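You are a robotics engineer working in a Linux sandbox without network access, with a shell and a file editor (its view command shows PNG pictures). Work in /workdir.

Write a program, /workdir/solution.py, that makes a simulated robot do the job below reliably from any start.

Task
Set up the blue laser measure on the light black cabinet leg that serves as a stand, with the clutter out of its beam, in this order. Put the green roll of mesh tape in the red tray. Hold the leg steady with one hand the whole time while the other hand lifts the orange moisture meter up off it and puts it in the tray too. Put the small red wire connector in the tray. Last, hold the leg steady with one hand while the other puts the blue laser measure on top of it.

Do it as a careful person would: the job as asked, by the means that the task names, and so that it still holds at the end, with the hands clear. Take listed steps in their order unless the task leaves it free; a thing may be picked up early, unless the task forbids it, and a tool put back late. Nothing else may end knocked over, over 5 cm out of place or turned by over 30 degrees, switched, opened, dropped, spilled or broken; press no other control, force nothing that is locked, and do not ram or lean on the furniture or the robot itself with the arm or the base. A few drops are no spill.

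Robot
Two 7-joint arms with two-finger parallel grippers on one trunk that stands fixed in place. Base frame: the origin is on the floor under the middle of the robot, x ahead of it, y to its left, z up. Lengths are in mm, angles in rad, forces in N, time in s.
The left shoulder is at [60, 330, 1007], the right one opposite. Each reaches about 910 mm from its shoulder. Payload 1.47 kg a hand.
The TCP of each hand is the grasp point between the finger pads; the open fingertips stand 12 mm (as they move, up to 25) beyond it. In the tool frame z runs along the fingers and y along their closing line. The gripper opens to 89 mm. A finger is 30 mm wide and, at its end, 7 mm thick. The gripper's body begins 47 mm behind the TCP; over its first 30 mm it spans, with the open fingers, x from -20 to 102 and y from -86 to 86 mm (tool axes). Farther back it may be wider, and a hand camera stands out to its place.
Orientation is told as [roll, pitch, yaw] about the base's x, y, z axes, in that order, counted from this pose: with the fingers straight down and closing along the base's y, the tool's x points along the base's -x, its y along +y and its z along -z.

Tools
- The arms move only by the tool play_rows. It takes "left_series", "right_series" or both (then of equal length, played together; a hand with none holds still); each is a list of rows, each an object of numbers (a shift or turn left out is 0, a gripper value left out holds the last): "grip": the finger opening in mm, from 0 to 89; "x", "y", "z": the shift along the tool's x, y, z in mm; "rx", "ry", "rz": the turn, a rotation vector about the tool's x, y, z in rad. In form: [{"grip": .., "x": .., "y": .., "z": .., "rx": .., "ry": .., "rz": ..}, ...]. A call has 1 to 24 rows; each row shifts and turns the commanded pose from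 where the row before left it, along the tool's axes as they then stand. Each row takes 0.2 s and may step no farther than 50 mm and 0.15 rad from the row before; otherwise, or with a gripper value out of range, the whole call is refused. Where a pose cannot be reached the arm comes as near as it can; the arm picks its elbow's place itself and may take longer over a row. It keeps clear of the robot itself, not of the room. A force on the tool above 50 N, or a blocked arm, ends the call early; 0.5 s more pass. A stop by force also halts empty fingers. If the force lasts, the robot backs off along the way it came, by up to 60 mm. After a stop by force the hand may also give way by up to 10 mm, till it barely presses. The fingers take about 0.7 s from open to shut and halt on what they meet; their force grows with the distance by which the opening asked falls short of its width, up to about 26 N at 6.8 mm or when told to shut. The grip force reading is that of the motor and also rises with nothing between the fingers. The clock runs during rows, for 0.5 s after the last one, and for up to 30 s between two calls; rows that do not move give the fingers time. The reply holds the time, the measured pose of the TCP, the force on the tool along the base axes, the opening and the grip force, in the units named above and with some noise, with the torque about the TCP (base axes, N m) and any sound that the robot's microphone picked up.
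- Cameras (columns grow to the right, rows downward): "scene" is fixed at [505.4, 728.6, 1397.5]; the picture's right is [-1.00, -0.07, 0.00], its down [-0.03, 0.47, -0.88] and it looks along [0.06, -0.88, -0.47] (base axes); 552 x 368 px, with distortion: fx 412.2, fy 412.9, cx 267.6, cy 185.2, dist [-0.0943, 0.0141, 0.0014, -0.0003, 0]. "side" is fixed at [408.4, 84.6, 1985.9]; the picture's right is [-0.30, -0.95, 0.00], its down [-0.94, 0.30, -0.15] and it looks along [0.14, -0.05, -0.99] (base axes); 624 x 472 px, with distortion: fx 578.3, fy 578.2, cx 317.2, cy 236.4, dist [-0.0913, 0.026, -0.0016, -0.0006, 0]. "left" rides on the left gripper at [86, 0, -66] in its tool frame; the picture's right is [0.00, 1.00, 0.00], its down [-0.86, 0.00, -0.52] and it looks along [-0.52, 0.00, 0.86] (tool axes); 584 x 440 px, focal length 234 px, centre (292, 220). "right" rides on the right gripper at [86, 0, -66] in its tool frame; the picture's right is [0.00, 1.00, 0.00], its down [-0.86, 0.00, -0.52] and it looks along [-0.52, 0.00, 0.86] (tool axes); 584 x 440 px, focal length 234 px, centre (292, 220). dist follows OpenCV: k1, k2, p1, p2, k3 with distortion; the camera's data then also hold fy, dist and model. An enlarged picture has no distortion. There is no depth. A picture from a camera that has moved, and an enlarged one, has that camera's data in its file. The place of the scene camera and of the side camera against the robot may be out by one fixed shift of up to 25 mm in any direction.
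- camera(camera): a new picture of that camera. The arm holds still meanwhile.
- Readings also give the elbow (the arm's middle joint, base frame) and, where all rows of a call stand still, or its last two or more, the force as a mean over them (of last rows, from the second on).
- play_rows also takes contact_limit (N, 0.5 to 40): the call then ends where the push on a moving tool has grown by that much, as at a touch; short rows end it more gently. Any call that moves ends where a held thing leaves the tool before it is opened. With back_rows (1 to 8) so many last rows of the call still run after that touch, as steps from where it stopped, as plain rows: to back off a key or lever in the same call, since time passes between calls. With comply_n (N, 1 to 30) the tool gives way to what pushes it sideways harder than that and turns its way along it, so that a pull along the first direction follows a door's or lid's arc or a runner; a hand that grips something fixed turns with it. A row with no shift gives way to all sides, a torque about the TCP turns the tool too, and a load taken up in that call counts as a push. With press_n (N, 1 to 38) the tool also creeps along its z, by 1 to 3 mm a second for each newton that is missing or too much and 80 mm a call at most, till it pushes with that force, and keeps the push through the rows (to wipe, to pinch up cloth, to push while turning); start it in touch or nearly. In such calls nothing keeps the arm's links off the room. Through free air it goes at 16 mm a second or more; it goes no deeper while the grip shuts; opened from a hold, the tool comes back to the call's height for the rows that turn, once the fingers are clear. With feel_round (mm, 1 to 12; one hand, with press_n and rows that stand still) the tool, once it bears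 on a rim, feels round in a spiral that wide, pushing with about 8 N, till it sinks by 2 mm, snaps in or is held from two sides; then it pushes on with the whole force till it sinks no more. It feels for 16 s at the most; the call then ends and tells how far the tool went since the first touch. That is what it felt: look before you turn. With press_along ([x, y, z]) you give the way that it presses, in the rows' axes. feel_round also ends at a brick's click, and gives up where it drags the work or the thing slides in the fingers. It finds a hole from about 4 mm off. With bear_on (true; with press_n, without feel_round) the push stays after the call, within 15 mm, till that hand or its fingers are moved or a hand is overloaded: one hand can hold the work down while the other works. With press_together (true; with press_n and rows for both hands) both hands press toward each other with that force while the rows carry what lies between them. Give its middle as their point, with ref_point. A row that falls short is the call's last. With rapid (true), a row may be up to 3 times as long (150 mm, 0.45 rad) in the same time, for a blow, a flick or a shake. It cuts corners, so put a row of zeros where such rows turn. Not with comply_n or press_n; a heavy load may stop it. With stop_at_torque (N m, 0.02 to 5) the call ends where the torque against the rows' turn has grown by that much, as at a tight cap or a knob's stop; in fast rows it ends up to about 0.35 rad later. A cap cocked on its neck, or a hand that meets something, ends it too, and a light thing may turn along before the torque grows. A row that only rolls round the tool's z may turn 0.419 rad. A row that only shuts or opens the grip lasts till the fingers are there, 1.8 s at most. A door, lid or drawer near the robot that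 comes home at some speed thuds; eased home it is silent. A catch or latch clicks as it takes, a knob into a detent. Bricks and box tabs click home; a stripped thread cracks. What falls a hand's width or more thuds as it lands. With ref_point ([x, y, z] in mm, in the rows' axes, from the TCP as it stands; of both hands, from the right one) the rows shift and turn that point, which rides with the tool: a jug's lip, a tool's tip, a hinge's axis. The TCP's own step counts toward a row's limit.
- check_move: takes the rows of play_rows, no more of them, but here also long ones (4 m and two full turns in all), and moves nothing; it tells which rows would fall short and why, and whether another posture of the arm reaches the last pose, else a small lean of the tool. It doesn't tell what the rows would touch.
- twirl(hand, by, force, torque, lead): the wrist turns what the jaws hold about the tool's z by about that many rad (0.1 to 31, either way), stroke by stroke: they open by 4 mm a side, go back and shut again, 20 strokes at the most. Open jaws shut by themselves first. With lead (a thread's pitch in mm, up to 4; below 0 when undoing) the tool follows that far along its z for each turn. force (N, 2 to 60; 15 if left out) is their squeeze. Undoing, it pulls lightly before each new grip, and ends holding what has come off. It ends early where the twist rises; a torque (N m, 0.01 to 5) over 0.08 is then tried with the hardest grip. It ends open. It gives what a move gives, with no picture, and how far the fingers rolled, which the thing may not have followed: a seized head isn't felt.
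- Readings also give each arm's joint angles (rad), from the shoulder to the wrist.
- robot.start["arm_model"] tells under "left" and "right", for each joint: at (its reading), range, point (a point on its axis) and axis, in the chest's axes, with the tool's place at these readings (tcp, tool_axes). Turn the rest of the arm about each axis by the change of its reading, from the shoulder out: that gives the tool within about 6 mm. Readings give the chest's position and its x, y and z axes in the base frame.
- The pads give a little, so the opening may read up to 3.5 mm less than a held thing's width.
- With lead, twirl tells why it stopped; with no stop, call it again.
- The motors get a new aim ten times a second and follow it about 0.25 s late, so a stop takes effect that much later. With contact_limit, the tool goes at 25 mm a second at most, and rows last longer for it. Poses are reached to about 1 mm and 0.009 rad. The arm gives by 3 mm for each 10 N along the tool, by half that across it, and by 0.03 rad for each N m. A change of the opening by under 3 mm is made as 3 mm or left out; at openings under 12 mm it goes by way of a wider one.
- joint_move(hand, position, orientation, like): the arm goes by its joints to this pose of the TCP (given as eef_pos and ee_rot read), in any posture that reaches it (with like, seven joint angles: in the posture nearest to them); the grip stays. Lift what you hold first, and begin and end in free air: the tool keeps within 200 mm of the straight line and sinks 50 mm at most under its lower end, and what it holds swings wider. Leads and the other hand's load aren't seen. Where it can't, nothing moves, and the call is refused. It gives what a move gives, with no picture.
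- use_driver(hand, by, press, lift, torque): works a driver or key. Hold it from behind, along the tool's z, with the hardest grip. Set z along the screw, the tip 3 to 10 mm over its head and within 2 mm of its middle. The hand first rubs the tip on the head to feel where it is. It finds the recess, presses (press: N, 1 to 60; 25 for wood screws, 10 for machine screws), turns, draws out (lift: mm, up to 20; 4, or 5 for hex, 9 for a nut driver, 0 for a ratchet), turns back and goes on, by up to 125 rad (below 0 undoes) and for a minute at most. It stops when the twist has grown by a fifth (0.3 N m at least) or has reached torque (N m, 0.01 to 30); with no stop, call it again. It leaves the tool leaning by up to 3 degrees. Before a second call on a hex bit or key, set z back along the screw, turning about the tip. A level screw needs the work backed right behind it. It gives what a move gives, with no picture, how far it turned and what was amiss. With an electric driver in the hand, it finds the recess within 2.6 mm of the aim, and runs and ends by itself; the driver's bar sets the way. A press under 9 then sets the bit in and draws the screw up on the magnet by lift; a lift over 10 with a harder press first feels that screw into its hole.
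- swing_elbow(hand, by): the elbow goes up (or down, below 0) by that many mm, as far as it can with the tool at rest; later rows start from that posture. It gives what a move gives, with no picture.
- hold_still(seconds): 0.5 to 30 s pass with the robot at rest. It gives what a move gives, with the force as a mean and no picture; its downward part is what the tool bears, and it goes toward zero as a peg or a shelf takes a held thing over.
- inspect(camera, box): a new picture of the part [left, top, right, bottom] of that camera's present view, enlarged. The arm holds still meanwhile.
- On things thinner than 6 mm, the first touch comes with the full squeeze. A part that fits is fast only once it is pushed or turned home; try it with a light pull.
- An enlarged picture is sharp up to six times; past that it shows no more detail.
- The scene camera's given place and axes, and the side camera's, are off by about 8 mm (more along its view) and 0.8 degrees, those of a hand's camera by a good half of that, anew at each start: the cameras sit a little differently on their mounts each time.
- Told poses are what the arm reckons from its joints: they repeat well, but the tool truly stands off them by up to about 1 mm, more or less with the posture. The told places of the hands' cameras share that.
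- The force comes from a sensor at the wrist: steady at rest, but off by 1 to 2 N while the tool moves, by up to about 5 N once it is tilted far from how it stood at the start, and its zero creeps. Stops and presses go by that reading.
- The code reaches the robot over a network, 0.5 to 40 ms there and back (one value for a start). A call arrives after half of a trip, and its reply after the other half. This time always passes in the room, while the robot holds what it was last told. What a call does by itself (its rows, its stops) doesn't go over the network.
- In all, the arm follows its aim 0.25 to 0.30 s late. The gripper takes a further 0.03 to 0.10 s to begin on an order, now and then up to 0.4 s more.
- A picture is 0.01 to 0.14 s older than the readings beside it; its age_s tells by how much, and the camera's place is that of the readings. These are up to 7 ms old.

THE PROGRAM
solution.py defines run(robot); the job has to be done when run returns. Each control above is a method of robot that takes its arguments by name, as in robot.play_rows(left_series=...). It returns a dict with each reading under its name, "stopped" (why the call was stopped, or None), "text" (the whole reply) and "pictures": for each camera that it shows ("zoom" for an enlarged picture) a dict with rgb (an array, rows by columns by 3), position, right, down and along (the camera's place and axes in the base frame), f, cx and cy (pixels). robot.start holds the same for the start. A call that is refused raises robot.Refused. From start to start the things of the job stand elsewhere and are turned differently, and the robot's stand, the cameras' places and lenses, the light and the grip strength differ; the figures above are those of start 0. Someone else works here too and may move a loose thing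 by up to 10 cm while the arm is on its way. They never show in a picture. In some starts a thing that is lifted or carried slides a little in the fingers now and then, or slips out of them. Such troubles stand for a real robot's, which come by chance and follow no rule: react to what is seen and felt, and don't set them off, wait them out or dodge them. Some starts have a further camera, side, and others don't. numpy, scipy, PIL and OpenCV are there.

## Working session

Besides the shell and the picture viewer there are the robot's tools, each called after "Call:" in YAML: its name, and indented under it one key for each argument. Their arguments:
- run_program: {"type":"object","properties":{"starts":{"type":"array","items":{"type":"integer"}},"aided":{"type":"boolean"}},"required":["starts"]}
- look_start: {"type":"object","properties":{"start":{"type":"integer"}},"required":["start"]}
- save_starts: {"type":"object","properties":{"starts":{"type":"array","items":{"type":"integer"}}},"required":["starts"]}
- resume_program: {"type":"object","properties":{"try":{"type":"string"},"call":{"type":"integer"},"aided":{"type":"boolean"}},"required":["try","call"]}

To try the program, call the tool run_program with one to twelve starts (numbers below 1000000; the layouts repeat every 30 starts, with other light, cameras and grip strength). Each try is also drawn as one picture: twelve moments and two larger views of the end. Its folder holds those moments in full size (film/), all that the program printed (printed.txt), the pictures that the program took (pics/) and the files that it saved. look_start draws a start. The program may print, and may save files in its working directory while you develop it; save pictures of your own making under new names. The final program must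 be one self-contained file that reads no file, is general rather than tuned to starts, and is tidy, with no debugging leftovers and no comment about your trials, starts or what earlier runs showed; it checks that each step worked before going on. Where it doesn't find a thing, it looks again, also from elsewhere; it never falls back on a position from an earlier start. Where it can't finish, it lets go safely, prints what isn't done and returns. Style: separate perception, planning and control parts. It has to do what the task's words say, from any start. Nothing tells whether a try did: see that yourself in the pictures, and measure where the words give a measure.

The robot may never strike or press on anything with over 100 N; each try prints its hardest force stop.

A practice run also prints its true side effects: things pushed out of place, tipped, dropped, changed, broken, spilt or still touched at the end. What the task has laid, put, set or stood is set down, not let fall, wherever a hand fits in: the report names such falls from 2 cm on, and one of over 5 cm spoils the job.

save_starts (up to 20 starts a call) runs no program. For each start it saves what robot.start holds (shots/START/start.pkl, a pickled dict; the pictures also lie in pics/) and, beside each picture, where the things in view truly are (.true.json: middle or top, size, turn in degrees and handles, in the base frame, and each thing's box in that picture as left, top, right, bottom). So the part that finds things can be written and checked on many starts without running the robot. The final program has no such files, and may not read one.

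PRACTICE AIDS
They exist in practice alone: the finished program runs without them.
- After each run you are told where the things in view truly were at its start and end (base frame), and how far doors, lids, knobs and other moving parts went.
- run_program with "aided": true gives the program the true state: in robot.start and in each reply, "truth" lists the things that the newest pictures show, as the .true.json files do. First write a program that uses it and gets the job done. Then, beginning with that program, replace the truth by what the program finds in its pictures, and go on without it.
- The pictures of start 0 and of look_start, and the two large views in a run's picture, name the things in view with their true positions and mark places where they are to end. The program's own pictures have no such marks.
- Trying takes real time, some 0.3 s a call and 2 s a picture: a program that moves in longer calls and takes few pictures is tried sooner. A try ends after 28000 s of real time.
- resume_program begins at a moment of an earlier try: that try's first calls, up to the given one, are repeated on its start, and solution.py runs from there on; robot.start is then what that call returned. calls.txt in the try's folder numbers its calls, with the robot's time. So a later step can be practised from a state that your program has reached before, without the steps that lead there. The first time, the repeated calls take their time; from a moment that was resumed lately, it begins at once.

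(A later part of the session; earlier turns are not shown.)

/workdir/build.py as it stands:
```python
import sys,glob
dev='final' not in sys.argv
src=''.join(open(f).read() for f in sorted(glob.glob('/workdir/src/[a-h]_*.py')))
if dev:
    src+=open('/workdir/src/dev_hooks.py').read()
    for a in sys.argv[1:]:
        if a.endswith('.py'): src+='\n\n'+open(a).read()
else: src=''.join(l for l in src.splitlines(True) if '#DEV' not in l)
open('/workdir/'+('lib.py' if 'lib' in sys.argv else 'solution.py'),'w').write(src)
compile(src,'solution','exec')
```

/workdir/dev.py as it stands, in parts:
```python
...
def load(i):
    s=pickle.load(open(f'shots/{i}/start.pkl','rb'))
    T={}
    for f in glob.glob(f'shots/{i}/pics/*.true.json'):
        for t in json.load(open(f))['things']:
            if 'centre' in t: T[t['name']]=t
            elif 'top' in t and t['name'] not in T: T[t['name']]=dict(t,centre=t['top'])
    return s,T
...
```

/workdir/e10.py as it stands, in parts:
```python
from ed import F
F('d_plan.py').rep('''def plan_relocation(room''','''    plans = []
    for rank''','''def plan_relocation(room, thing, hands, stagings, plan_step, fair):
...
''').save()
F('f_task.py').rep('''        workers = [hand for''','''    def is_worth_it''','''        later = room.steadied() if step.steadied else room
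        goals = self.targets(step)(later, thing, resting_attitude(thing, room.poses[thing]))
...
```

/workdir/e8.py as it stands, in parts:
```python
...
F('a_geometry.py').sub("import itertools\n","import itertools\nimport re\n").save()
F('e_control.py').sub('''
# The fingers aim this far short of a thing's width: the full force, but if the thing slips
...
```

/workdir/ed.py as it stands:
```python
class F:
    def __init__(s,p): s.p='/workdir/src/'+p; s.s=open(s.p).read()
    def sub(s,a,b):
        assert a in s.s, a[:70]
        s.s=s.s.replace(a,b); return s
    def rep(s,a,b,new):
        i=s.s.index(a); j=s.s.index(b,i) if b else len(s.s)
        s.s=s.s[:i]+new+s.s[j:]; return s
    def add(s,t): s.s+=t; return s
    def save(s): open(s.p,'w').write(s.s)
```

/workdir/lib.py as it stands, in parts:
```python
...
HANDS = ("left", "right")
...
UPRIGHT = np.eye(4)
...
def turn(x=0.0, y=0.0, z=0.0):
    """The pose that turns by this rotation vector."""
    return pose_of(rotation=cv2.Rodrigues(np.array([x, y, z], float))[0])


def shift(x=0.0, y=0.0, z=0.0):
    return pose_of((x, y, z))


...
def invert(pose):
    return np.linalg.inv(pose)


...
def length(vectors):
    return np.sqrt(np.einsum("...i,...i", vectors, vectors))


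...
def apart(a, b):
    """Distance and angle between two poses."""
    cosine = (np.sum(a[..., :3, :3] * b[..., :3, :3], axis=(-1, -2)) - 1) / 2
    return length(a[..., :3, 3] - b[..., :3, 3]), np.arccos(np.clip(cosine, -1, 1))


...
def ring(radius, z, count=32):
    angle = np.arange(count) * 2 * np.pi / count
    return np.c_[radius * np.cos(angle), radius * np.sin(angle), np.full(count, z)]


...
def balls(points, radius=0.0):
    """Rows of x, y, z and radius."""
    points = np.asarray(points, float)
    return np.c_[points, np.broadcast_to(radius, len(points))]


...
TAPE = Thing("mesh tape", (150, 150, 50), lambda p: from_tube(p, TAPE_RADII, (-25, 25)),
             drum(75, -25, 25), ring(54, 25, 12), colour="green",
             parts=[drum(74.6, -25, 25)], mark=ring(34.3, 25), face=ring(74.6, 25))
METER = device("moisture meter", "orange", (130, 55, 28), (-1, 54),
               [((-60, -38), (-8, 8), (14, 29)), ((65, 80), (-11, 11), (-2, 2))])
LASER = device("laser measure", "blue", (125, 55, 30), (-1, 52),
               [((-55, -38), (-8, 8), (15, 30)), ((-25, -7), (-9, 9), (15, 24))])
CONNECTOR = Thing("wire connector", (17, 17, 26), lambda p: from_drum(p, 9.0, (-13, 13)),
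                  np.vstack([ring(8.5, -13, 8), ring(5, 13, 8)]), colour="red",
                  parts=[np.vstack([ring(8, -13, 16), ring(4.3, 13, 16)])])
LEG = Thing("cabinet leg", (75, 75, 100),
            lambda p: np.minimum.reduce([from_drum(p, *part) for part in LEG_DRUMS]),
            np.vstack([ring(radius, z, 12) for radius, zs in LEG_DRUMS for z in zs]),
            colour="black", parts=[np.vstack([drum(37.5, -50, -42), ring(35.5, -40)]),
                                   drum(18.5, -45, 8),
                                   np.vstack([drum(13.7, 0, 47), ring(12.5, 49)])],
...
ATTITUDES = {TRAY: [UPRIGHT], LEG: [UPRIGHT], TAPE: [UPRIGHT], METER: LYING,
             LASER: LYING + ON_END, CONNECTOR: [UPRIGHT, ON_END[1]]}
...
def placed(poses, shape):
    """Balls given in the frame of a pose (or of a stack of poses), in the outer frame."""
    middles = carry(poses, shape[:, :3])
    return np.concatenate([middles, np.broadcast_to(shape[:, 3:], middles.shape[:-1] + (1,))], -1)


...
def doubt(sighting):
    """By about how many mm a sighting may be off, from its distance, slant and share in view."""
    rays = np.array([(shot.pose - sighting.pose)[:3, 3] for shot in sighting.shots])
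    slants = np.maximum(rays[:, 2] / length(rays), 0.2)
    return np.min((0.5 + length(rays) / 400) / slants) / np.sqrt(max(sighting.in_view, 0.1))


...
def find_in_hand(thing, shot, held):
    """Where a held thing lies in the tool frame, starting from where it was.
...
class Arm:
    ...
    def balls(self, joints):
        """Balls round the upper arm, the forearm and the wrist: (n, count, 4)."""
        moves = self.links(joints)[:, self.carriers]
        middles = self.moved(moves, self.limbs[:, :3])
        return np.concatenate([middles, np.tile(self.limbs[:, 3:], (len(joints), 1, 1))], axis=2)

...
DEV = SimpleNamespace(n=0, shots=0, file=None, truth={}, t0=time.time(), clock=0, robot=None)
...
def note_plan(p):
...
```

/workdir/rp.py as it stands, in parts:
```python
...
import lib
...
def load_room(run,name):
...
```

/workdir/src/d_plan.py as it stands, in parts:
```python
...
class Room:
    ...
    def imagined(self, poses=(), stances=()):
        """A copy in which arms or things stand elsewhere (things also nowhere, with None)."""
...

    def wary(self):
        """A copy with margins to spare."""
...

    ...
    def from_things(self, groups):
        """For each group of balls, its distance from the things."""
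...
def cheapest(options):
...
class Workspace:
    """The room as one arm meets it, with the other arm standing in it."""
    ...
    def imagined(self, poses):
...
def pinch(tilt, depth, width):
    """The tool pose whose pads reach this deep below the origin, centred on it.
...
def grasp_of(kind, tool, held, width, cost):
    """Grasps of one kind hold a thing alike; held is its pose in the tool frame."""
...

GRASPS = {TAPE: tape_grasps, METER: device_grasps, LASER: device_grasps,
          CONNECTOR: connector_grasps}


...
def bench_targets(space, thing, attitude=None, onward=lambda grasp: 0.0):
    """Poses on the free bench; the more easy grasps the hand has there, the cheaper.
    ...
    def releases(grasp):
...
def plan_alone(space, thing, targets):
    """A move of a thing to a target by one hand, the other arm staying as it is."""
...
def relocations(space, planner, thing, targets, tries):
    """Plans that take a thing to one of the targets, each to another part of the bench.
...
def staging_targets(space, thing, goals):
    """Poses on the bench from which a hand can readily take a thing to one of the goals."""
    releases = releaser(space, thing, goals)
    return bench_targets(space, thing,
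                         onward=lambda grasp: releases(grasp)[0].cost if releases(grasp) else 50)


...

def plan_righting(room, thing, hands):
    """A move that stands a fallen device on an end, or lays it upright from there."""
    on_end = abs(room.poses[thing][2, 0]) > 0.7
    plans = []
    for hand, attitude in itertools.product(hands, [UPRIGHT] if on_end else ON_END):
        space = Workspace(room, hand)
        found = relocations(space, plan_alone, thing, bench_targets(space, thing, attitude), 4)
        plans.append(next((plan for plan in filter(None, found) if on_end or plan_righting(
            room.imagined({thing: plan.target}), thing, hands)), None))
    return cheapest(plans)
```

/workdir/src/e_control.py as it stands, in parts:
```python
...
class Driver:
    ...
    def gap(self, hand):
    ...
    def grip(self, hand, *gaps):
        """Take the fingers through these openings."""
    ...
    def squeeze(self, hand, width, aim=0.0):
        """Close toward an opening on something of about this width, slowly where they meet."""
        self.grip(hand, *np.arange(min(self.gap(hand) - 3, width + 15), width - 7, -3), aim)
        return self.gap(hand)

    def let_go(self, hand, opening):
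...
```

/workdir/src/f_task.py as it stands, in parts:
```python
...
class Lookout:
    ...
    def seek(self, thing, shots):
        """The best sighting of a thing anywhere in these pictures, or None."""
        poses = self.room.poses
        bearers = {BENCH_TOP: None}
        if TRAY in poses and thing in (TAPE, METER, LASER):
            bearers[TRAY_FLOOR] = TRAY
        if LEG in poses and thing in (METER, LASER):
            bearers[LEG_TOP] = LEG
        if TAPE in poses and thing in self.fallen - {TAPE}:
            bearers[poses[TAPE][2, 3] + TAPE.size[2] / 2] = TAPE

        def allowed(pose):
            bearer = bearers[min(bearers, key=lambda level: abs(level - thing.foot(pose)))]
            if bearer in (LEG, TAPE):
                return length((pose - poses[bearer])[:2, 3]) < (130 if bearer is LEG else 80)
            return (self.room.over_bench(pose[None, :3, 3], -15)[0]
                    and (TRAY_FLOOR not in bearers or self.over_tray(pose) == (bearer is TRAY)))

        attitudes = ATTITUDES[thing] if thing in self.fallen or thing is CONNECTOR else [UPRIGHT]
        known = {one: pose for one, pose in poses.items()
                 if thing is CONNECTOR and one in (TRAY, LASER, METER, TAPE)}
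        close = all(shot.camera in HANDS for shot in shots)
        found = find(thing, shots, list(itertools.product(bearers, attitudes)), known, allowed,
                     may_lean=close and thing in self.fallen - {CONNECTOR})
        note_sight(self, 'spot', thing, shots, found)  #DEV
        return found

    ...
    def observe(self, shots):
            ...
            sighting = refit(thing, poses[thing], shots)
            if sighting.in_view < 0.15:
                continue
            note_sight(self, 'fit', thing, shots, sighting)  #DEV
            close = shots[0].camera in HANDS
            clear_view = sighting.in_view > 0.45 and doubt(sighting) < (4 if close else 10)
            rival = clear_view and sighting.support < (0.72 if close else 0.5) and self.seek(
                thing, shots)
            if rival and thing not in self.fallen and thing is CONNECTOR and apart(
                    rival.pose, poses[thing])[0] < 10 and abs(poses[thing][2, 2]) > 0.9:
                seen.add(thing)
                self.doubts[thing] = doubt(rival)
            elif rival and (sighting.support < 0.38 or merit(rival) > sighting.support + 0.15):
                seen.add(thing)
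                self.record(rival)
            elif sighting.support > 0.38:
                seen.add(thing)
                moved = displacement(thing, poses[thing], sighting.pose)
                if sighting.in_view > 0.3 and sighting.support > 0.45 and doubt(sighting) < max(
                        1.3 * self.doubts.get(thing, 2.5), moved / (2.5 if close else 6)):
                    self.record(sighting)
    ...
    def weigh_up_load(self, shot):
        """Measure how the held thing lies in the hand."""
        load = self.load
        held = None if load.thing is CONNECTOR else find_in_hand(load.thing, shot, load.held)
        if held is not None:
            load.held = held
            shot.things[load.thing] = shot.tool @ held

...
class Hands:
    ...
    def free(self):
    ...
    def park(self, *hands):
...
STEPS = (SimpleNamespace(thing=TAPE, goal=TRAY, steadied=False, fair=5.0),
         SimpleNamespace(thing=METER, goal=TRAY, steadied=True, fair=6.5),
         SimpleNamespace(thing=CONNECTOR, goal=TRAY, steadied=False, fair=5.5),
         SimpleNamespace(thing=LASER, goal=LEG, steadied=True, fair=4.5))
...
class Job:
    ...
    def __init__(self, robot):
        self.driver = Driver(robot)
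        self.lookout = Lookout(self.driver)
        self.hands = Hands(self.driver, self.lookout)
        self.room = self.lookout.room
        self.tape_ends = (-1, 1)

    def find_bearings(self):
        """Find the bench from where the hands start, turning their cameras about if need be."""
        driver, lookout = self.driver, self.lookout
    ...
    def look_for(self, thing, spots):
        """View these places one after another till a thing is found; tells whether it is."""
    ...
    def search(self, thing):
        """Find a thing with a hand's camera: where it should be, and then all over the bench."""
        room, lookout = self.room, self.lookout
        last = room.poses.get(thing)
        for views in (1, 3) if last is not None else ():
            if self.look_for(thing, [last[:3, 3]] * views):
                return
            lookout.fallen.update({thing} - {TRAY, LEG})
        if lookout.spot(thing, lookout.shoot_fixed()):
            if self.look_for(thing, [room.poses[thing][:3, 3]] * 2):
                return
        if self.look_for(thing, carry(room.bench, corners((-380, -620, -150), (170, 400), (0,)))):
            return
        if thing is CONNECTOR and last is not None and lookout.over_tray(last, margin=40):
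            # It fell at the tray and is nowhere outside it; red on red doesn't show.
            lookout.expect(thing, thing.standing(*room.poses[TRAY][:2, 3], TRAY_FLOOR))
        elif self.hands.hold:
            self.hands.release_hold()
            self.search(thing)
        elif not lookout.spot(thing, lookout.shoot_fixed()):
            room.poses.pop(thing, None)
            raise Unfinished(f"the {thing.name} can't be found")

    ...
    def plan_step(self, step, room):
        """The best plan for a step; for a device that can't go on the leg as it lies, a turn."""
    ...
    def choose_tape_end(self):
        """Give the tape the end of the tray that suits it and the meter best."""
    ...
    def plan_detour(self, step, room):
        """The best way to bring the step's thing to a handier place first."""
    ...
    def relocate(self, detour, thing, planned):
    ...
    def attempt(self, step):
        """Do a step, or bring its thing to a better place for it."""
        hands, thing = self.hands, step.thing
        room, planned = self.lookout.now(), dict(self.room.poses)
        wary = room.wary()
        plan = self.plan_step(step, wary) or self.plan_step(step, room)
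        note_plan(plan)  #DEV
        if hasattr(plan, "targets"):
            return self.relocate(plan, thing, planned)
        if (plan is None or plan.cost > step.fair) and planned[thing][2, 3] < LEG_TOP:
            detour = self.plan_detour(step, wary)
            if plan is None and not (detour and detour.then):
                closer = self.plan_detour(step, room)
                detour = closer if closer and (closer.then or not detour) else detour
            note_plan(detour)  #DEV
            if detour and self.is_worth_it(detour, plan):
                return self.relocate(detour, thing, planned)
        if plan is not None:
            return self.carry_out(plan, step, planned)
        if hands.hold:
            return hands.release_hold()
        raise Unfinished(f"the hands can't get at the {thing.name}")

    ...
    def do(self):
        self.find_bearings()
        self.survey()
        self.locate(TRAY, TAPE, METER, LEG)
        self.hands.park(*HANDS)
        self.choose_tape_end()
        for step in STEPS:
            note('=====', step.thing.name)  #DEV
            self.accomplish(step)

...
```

```bash
cd /workdir; cp -r src src_bak3; cat > e11.py <<'E'
from ed import F
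F('e_control.py').sub('''        self.grip(hand, *np.arange(min(self.gap(hand) - 3, width + 15), width - 7, -3), aim)
        return self.gap(hand)
''','''        for _ in range(3):
            gaps = np.arange(min(self.gap(hand) - 3, width + 15), width - 7, -3)
            # A thing that turns between the closing fingers ends the call as if it had left them.
            if "left the tool" not in (self.grip(hand, *gaps, aim) or ""):
                break
        return self.gap(hand)
''').save()

F('d_plan.py').sub('''GRASPS = {TAPE: tape_grasps, METER: device_grasps, LASER: device_grasps,
          CONNECTOR: connector_grasps}
''','''def leg_grasps(thing, pose):
    """Pinches of the thin upper part of the bare leg."""
    for tilt, azimuth in itertools.product(np.radians([0, 20, 40, 55]), np.arange(18) * np.pi / 9):
        tool = pose @ turn(z=azimuth) @ shift(z=thing.size[2] / 2) @ pinch(tilt, 28, 28)[0]
        yield grasp_of((tilt, azimuth), tool, invert(tool) @ pose, 28, tilt ** 2)


GRASPS = {TAPE: tape_grasps, METER: device_grasps, LASER: device_grasps,
          CONNECTOR: connector_grasps, LEG: leg_grasps}
''').sub('''    return bench_targets(space, thing,
                         onward=lambda grasp: releases(grasp)[0].cost if releases(grasp) else 50)
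''','''    return bench_targets(space, thing, onward=lambda grasp: min(
        (release.cost for release in releases(grasp)), default=np.inf))
''').sub('''def plan_righting(room''','''def plan_return(room, thing, place, hands):
    """A move of a thing, unturned and by less than 5 cm, back toward a place; or None."""
    pose = room.poses[thing]
    steps = np.vstack([ring(way, 0, 16) for way in (15, 30, 43)])
    poses = np.array([shift(*step) @ pose for step in steps])
    gains = length((pose - place)[:2, 3]) - length((poses - place)[:, :2, 3])
    clearance = room.imagined({thing: None}).from_things(placed(poses, balls(thing.skin)))
    good = (gains > 12) & (clearance > 8)
    targets = poses[good], (43 - gains[good]) / 5
    plans = [next(relocations(Workspace(room, hand), plan_alone, thing, targets, 1))
             for hand in hands]
    for plan in filter(None, plans):
        plan.targets = targets
    return cheapest(plans)


def plan_righting(room''').save()

f=F('f_task.py')
f.sub('''        attitudes = ATTITUDES[thing] if thing in self.fallen or thing is CONNECTOR else [UPRIGHT]
''','''        attitudes = ATTITUDES[thing] if thing in self.fallen else [UPRIGHT]
''')
f.sub('''            if rival and thing not in self.fallen and thing is CONNECTOR and apart(
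                    rival.pose, poses[thing])[0] < 10 and abs(poses[thing][2, 2]) > 0.9:
                seen.add(thing)
                self.doubts[thing] = doubt(rival)
            elif rival and (sighting''','''            if rival and (sighting''')
f.sub('''        held = None if load.thing is CONNECTOR else find_in_hand(load.thing, shot, load.held)
''','''        held = None if load.thing in (CONNECTOR, LEG) else find_in_hand(load.thing, shot, load.held)
''')
f.sub('''        for views in (1, 3) if last is not None else ():
            if self.look_for(thing, [last[:3, 3]] * views):
                return
''','''        for views in (1, 3):
            if last is not None and self.look_for(thing, [last[:3, 3]] * views):
                return
''')
f.sub('''        self.tape_ends = (-1, 1)

    def find''','''        self.tape_ends = (-1, 1)
        self.leg_place = None

    def find''')
f.sub('''            note_plan(detour)  #DEV
            if detour and''','''            note_plan(detour)  #DEV
            if plan is None and not (detour and detour.then or hands.hold) and step.goal is LEG:
                put_back = plan_return(wary, LEG, self.leg_place, hands.free())
                note_plan(put_back)  #DEV
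                if put_back:
                    return self.relocate(put_back, LEG, planned)
            if detour and''')
f.sub('''        self.hands.park(*HANDS)
        self.choose_tape_end()''','''        self.leg_place = self.room.poses[LEG]
        self.hands.park(*HANDS)
        self.choose_tape_end()''')
f.save()
E
python e11.py; python - <<'E'
import re
s=open('/workdir/src/d_plan.py').read()
a=s.index('    plans = [next(relocations(Workspace(room, hand), plan_alone, thing, targets, 1))')
b=s.index('def plan_righting')
s=s[:a]+'''    plan = cheapest(plan_alone(Workspace(room, hand), thing, targets) for hand in hands)
    if plan:
        plan.targets = targets
    return plan


'''+s[b:]
open('/workdir/src/d_plan.py','w').write(s)
E
cat > q36.py <<'E'
from rp import *
class FakeJob(Job):
    def __init__(s,room):
        s.room=room; s.hands=SimpleNamespace(hold=None,free=lambda:list(HANDS)); s.tape_ends=(-1,1)
room=load_room('032_start108','p04'); place=load_room('032_start108','p01').poses[LEG]
step=STEPS[3]
for k in range(3):
    job=FakeJob(room); t0=time.time()
    p=job.plan_step(step,room.wary()) or job.plan_step(step,room)
    print('leg',room.poses[LEG][:2,3],'plan',p and p.cost,time.time()-t0,flush=True)
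    d=job.plan_detour(step,room.wary())
    print('detour',d and (d.cost,d.target[:2,3],d.then and d.then.cost),time.time()-t0,flush=True)
    if not (d and d.then):
        d=job.plan_detour(step,room)
        print('detour2',d and (d.cost,d.target[:2,3],d.then and d.then.cost),time.time()-t0,flush=True)
    r=plan_return(room.wary(),LEG,place,HANDS)
    print('return',r and (r.grasp.hand,r.cost,r.target[:3,3],r.delivery.short),time.time()-t0,flush=True)
    if not r: break
    room=room.imagined({LEG:r.target})
E
python q36.py
```

```text
leg [502.8 557.9] plan None 1.5526444911956787
detour None 2.4963974952697754
detour2 None 3.385117530822754
return ('left', np.float64(0.5549725661022815), array([472.4, 527.5, 940. ]), 0) 5.679479122161865
leg [472.4 527.5] plan None 1.2950193881988525
detour None 2.2271981239318848
detour2 None 3.2050695419311523
return ('left', np.float64(0.96733718088647), array([432.7, 511. , 940. ]), 0) 3.4398956298828125
leg [432.7 511. ] plan None 1.2786309719085693
detour (np.float64(8.268075668292916), array([732.2, 279.7]), np.float64(4.827311330451242)) 17.586250066757202
return None 17.58862805366516
```

```bash
cd /workdir; python build.py
```

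```text
(no output)
```

Call:
run_program:
  starts: [108,121,122,123,124,125]
  aided: true

```text
start 108: the program ran to its end; ended at 335 s after 186 calls; force stops 0; side effects: none; picture: runs/033_start108/film.png
truly, at the start (base frame, mm): mesh tape middle [720.0, 255.0, 915.0], turned 60.0 degrees; punch list tray top [421.0, 251.0, 894.0], turned 0.0 degrees; cabinet leg middle [424.0, 500.0, 940.0], turned -90.0 degrees; moisture meter middle [424.0, 493.0, 1004.0], turned -90.0 degrees; wire connector middle [444.0, 369.0, 903.0], turned 165.0 degrees; laser measure middle [582.0, 699.0, 905.0], turned 65.0 degrees; moisture meter power switch middle [424.0, 550.0, 1025.0], turned to -0.0 degrees (shut 0.0, open 50.0); punch list tray middle [421.0, 251.0, 920.0], turned 0.0 degrees; laser measure power switch middle [562.0, 655.0, 927.0], turned to 0.0 degrees (shut 0.0, open 50.0)
truly, at the end (base frame, mm): mesh tape middle [465.0, 251.0, 919.0], turned 34.0 degrees; punch list tray top [421.0, 251.0, 894.0], turned 0.0 degrees; cabinet leg middle [424.0, 500.0, 940.0], turned -85.0 degrees; moisture meter middle [341.0, 254.0, 908.0], turned -82.0 degrees; wire connector middle [465.0, 252.0, 907.0], turned 158.0 degrees; laser measure middle [424.0, 501.0, 1005.0], turned 70.0 degrees; laser measure power switch middle [408.0, 456.0, 1027.0], turned to -0.0 degrees (shut 0.0, open 50.0); laser measure measure key middle [419.0, 486.0, 1024.0], slid to -0.0 (shut 0.0, open 4.0); moisture meter power switch middle [334.0, 311.0, 929.0], turned to -0.0 degrees (shut 0.0, open 50.0); punch list tray middle [421.0, 251.0, 920.0], turned 0.0 degrees
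truly, parts that move: moisture meter power switch turns from 0 (shut) to 50 (open) degrees: -0 at the start, -0 to -0 on the way, -0 at the end; laser measure power switch turns from 0 (shut) to 50 (open) degrees: 0 at the start, 0 to 0 on the way, -0 at the end; laser measure measure key slides from 0 (shut) to 4 (open) mm: -0 at the start, -0 to -0 on the way, -0 at the end
All four steps are done.

start 121: the program ran to its end; ended at 284 s after 169 calls; force stops 0; side effects: none; picture: runs/033_start121/film.png
truly, at the start (base frame, mm): mesh tape middle [634.0, -329.0, 915.0], turned -119.0 degrees; punch list tray top [436.0, -82.0, 894.0], turned -45.0 degrees; cabinet leg middle [612.0, 95.0, 940.0], turned -135.0 degrees; moisture meter middle [607.0, 90.0, 1004.0], turned -135.0 degrees; wire connector middle [593.0, 20.0, 903.0], turned 94.0 degrees; laser measure middle [918.0, 336.0, 905.0], turned 121.0 degrees; punch list tray middle [436.0, -82.0, 920.0], turned -45.0 degrees; moisture meter power switch middle [648.0, 130.0, 1025.0], turned to -0.0 degrees (shut 0.0, open 50.0)
truly, at the end (base frame, mm): mesh tape middle [471.0, -110.0, 919.0], turned -161.0 degrees; punch list tray top [436.0, -82.0, 894.0], turned -45.0 degrees; cabinet leg middle [613.0, 95.0, 940.0], turned -129.0 degrees; moisture meter middle [385.0, -36.0, 908.0], turned -135.0 degrees; wire connector middle [471.0, -109.0, 907.0], turned 93.0 degrees; laser measure middle [613.0, 94.0, 1005.0], turned -160.0 degrees
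truly, parts that move: moisture meter power switch turns from 0 (shut) to 50 (open) degrees: -0 at the start, -0 to -0 on the way, -0 at the end; laser measure power switch turns from 0 (shut) to 50 (open) degrees: 0 at the start, 0 to 0 on the way, -0 at the end; laser measure measure key slides from 0 (shut) to 4 (open) mm: -0 at the start, -0 to -0 on the way, -0 at the end
All four steps are done.

start 122: the program ran to its end; ended at 319 s after 185 calls; force stops 0; side effects: none; picture: runs/033_start122/film.png
truly, at the start (base frame, mm): mesh tape middle [659.0, -287.0, 915.0], turned 67.0 degrees; punch list tray top [450.0, -97.0, 894.0], turned -45.0 degrees; cabinet leg middle [627.0, 80.0, 940.0], turned -135.0 degrees; moisture meter middle [622.0, 75.0, 1004.0], turned -135.0 degrees; wire connector middle [713.0, 37.0, 903.0], turned -157.0 degrees; laser measure middle [695.0, 231.0, 905.0], turned -87.0 degrees; moisture meter power switch middle [663.0, 116.0, 1025.0], turned to -0.0 degrees (shut 0.0, open 50.0); punch list tray middle [450.0, -97.0, 920.0], turned -45.0 degrees
truly, at the end (base frame, mm): mesh tape middle [418.0, -65.0, 919.0], turned 80.0 degrees; cabinet leg middle [627.0, 80.0, 940.0], turned -136.0 degrees; moisture meter middle [496.0, -153.0, 908.0], turned -135.0 degrees; wire connector middle [418.0, -64.0, 907.0], turned -167.0 degrees; laser measure middle [628.0, 79.0, 1005.0], turned 60.0 degrees; laser measure power switch middle [604.0, 37.0, 1027.0], turned to -0.0 degrees (shut 0.0, open 50.0); laser measure measure key middle [620.0, 65.0, 1024.0], slid to -0.0 (shut 0.0, open 4.0); moisture meter power switch middle [537.0, -112.0, 929.0], turned to -0.0 degrees (shut 0.0,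 open 50.0); punch list tray middle [450.0, -97.0, 920.0], turned -45.0 degrees; green cord middle [811.0, -112.0, 894.0]
truly, parts that move: moisture meter power switch turns from 0 (shut) to 50 (open) degrees: -0 at the start, -0 to -0 on the way, -0 at the end; laser measure measure key slides from 0 (shut) to 4 (open) mm: -0 at the start, -0 to -0 on the way, -0 at the end; laser measure power switch turns from 0 (shut) to 50 (open) degrees: 0 at the start, 0 to 0 on the way, -0 at the end
Trying again to put the mesh tape in the red tray: the mesh tape is not where it was
Trying again to put the laser measure on the cabinet leg: the laser measure slipped out of the fingers
All four steps are done.

start 123: the program ran to its end; ended at 292 s after 166 calls; force stops 0; side effects: none; picture: runs/033_start123/film.png
truly, at the start (base frame, mm): mesh tape middle [682.0, -296.0, 915.0], turned 103.0 degrees; punch list tray top [446.0, -44.0, 894.0], turned 147.0 degrees; cabinet leg middle [622.0, 156.0, 940.0], turned -135.0 degrees; moisture meter middle [616.0, 151.0, 1004.0], turned -135.0 degrees; wire connector middle [542.0, 91.0, 903.0], turned 169.0 degrees; laser measure middle [836.0, 328.0, 905.0], turned -74.0 degrees; moisture meter power switch middle [657.0, 192.0, 1025.0], turned to -0.0 degrees (shut 0.0, open 50.0); punch list tray middle [446.0, -44.0, 920.0], turned 147.0 degrees
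truly, at the end (base frame, mm): mesh tape middle [481.0, -73.0, 919.0], turned 116.0 degrees; punch list tray top [446.0, -44.0, 894.0], turned 147.0 degrees; cabinet leg middle [622.0, 157.0, 940.0], turned -135.0 degrees; moisture meter middle [380.0, -3.0, 908.0], turned -115.0 degrees; wire connector middle [481.0, -74.0, 907.0], turned 176.0 degrees; laser measure middle [622.0, 156.0, 1005.0], turned -110.0 degrees
truly, parts that move: moisture meter power switch turns from 0 (shut) to 50 (open) degrees: -0 at the start, -0 to -0 on the way, -0 at the end; laser measure measure key slides from 0 (shut) to 4 (open) mm: -0 at the start, -0 to -0 on the way, -0 at the end; laser measure power switch turns from 0 (shut) to 50 (open) degrees: 0 at the start, 0 to 0 on the way, -0 at the end
All four steps are done.

start 124: the program ran to its end; ended at 311 s after 175 calls; force stops 0; side effects: none; picture: runs/033_start124/film.png
truly, at the start (base frame, mm): mesh tape middle [636.0, -307.0, 915.0], turned 47.0 degrees; punch list tray top [420.0, -202.0, 894.0], turned -40.0 degrees; cabinet leg middle [668.0, -32.0, 940.0], turned -135.0 degrees; moisture meter middle [663.0, -37.0, 1004.0], turned -135.0 degrees; wire connector middle [782.0, 4.0, 903.0], turned -91.0 degrees; laser measure middle [931.0, 97.0, 905.0], turned -131.0 degrees; punch list tray middle [420.0, -202.0, 920.0], turned -40.0 degrees
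truly, at the end (base frame, mm): mesh tape middle [389.0, -169.0, 919.0], turned 66.0 degrees; cabinet leg middle [669.0, -32.0, 940.0], turned -135.0 degrees; moisture meter middle [478.0, -253.0, 908.0], turned -138.0 degrees; wire connector middle [396.0, -157.0, 900.0], turned 138.0 degrees; laser measure middle [671.0, -33.0, 1005.0], turned -170.0 degrees; punch list tray middle [420.0, -202.0, 920.0], turned -40.0 degrees
truly, parts that move: moisture meter power switch turns from 0 (shut) to 50 (open) degrees: -0 at the start, -0 to -0 on the way, -0 at the end; laser measure measure key slides from 0 (shut) to 4 (open) mm: -0 at the start, -0 to -0 on the way, -0 at the end; laser measure power switch turns from 0 (shut) to 50 (open) degrees: 0 at the start, 0 to 0 on the way, -0 at the end
All four steps are done.

start 125: the program ran to its end; ended at 373 s after 196 calls; force stops 0; side effects: none; picture: runs/033_start125/film.png
truly, at the start (base frame, mm): mesh tape middle [750.0, -293.0, 915.0], turned 40.0 degrees; punch list tray top [454.0, -75.0, 894.0], turned -43.0 degrees; cabinet leg middle [699.0, 79.0, 940.0], turned -135.0 degrees; moisture meter middle [694.0, 73.0, 1004.0], turned -135.0 degrees; wire connector middle [637.0, -145.0, 903.0], turned 50.0 degrees; laser measure middle [723.0, 218.0, 905.0], turned -3.0 degrees; punch list tray middle [454.0, -75.0, 920.0], turned -43.0 degrees
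truly, at the end (base frame, mm): mesh tape middle [424.0, -42.0, 919.0], turned 108.0 degrees; punch list tray top [454.0, -75.0, 894.0], turned -43.0 degrees; cabinet leg middle [690.0, 137.0, 940.0], turned -135.0 degrees; moisture meter middle [496.0, -124.0, 908.0], turned -133.0 degrees; wire connector middle [423.0, -43.0, 907.0], turned 69.0 degrees; laser measure middle [691.0, 137.0, 1005.0], turned 0.0 degrees
truly, parts that move: moisture meter power switch turns from 0 (shut) to 50 (open) degrees: -0 at the start, -0 to -0 on the way, -0 at the end; laser measure power switch turns from 0 (shut) to 50 (open) degrees: 0 at the start, 0 to 0 on the way, -0 at the end; laser measure measure key slides from 0 (shut) to 4 (open) mm: -0 at the start, -0 to -0 on the way, -0 at the end
Trying again to put the laser measure on the cabinet leg: the cabinet leg is not where it was
All four steps are done.
```

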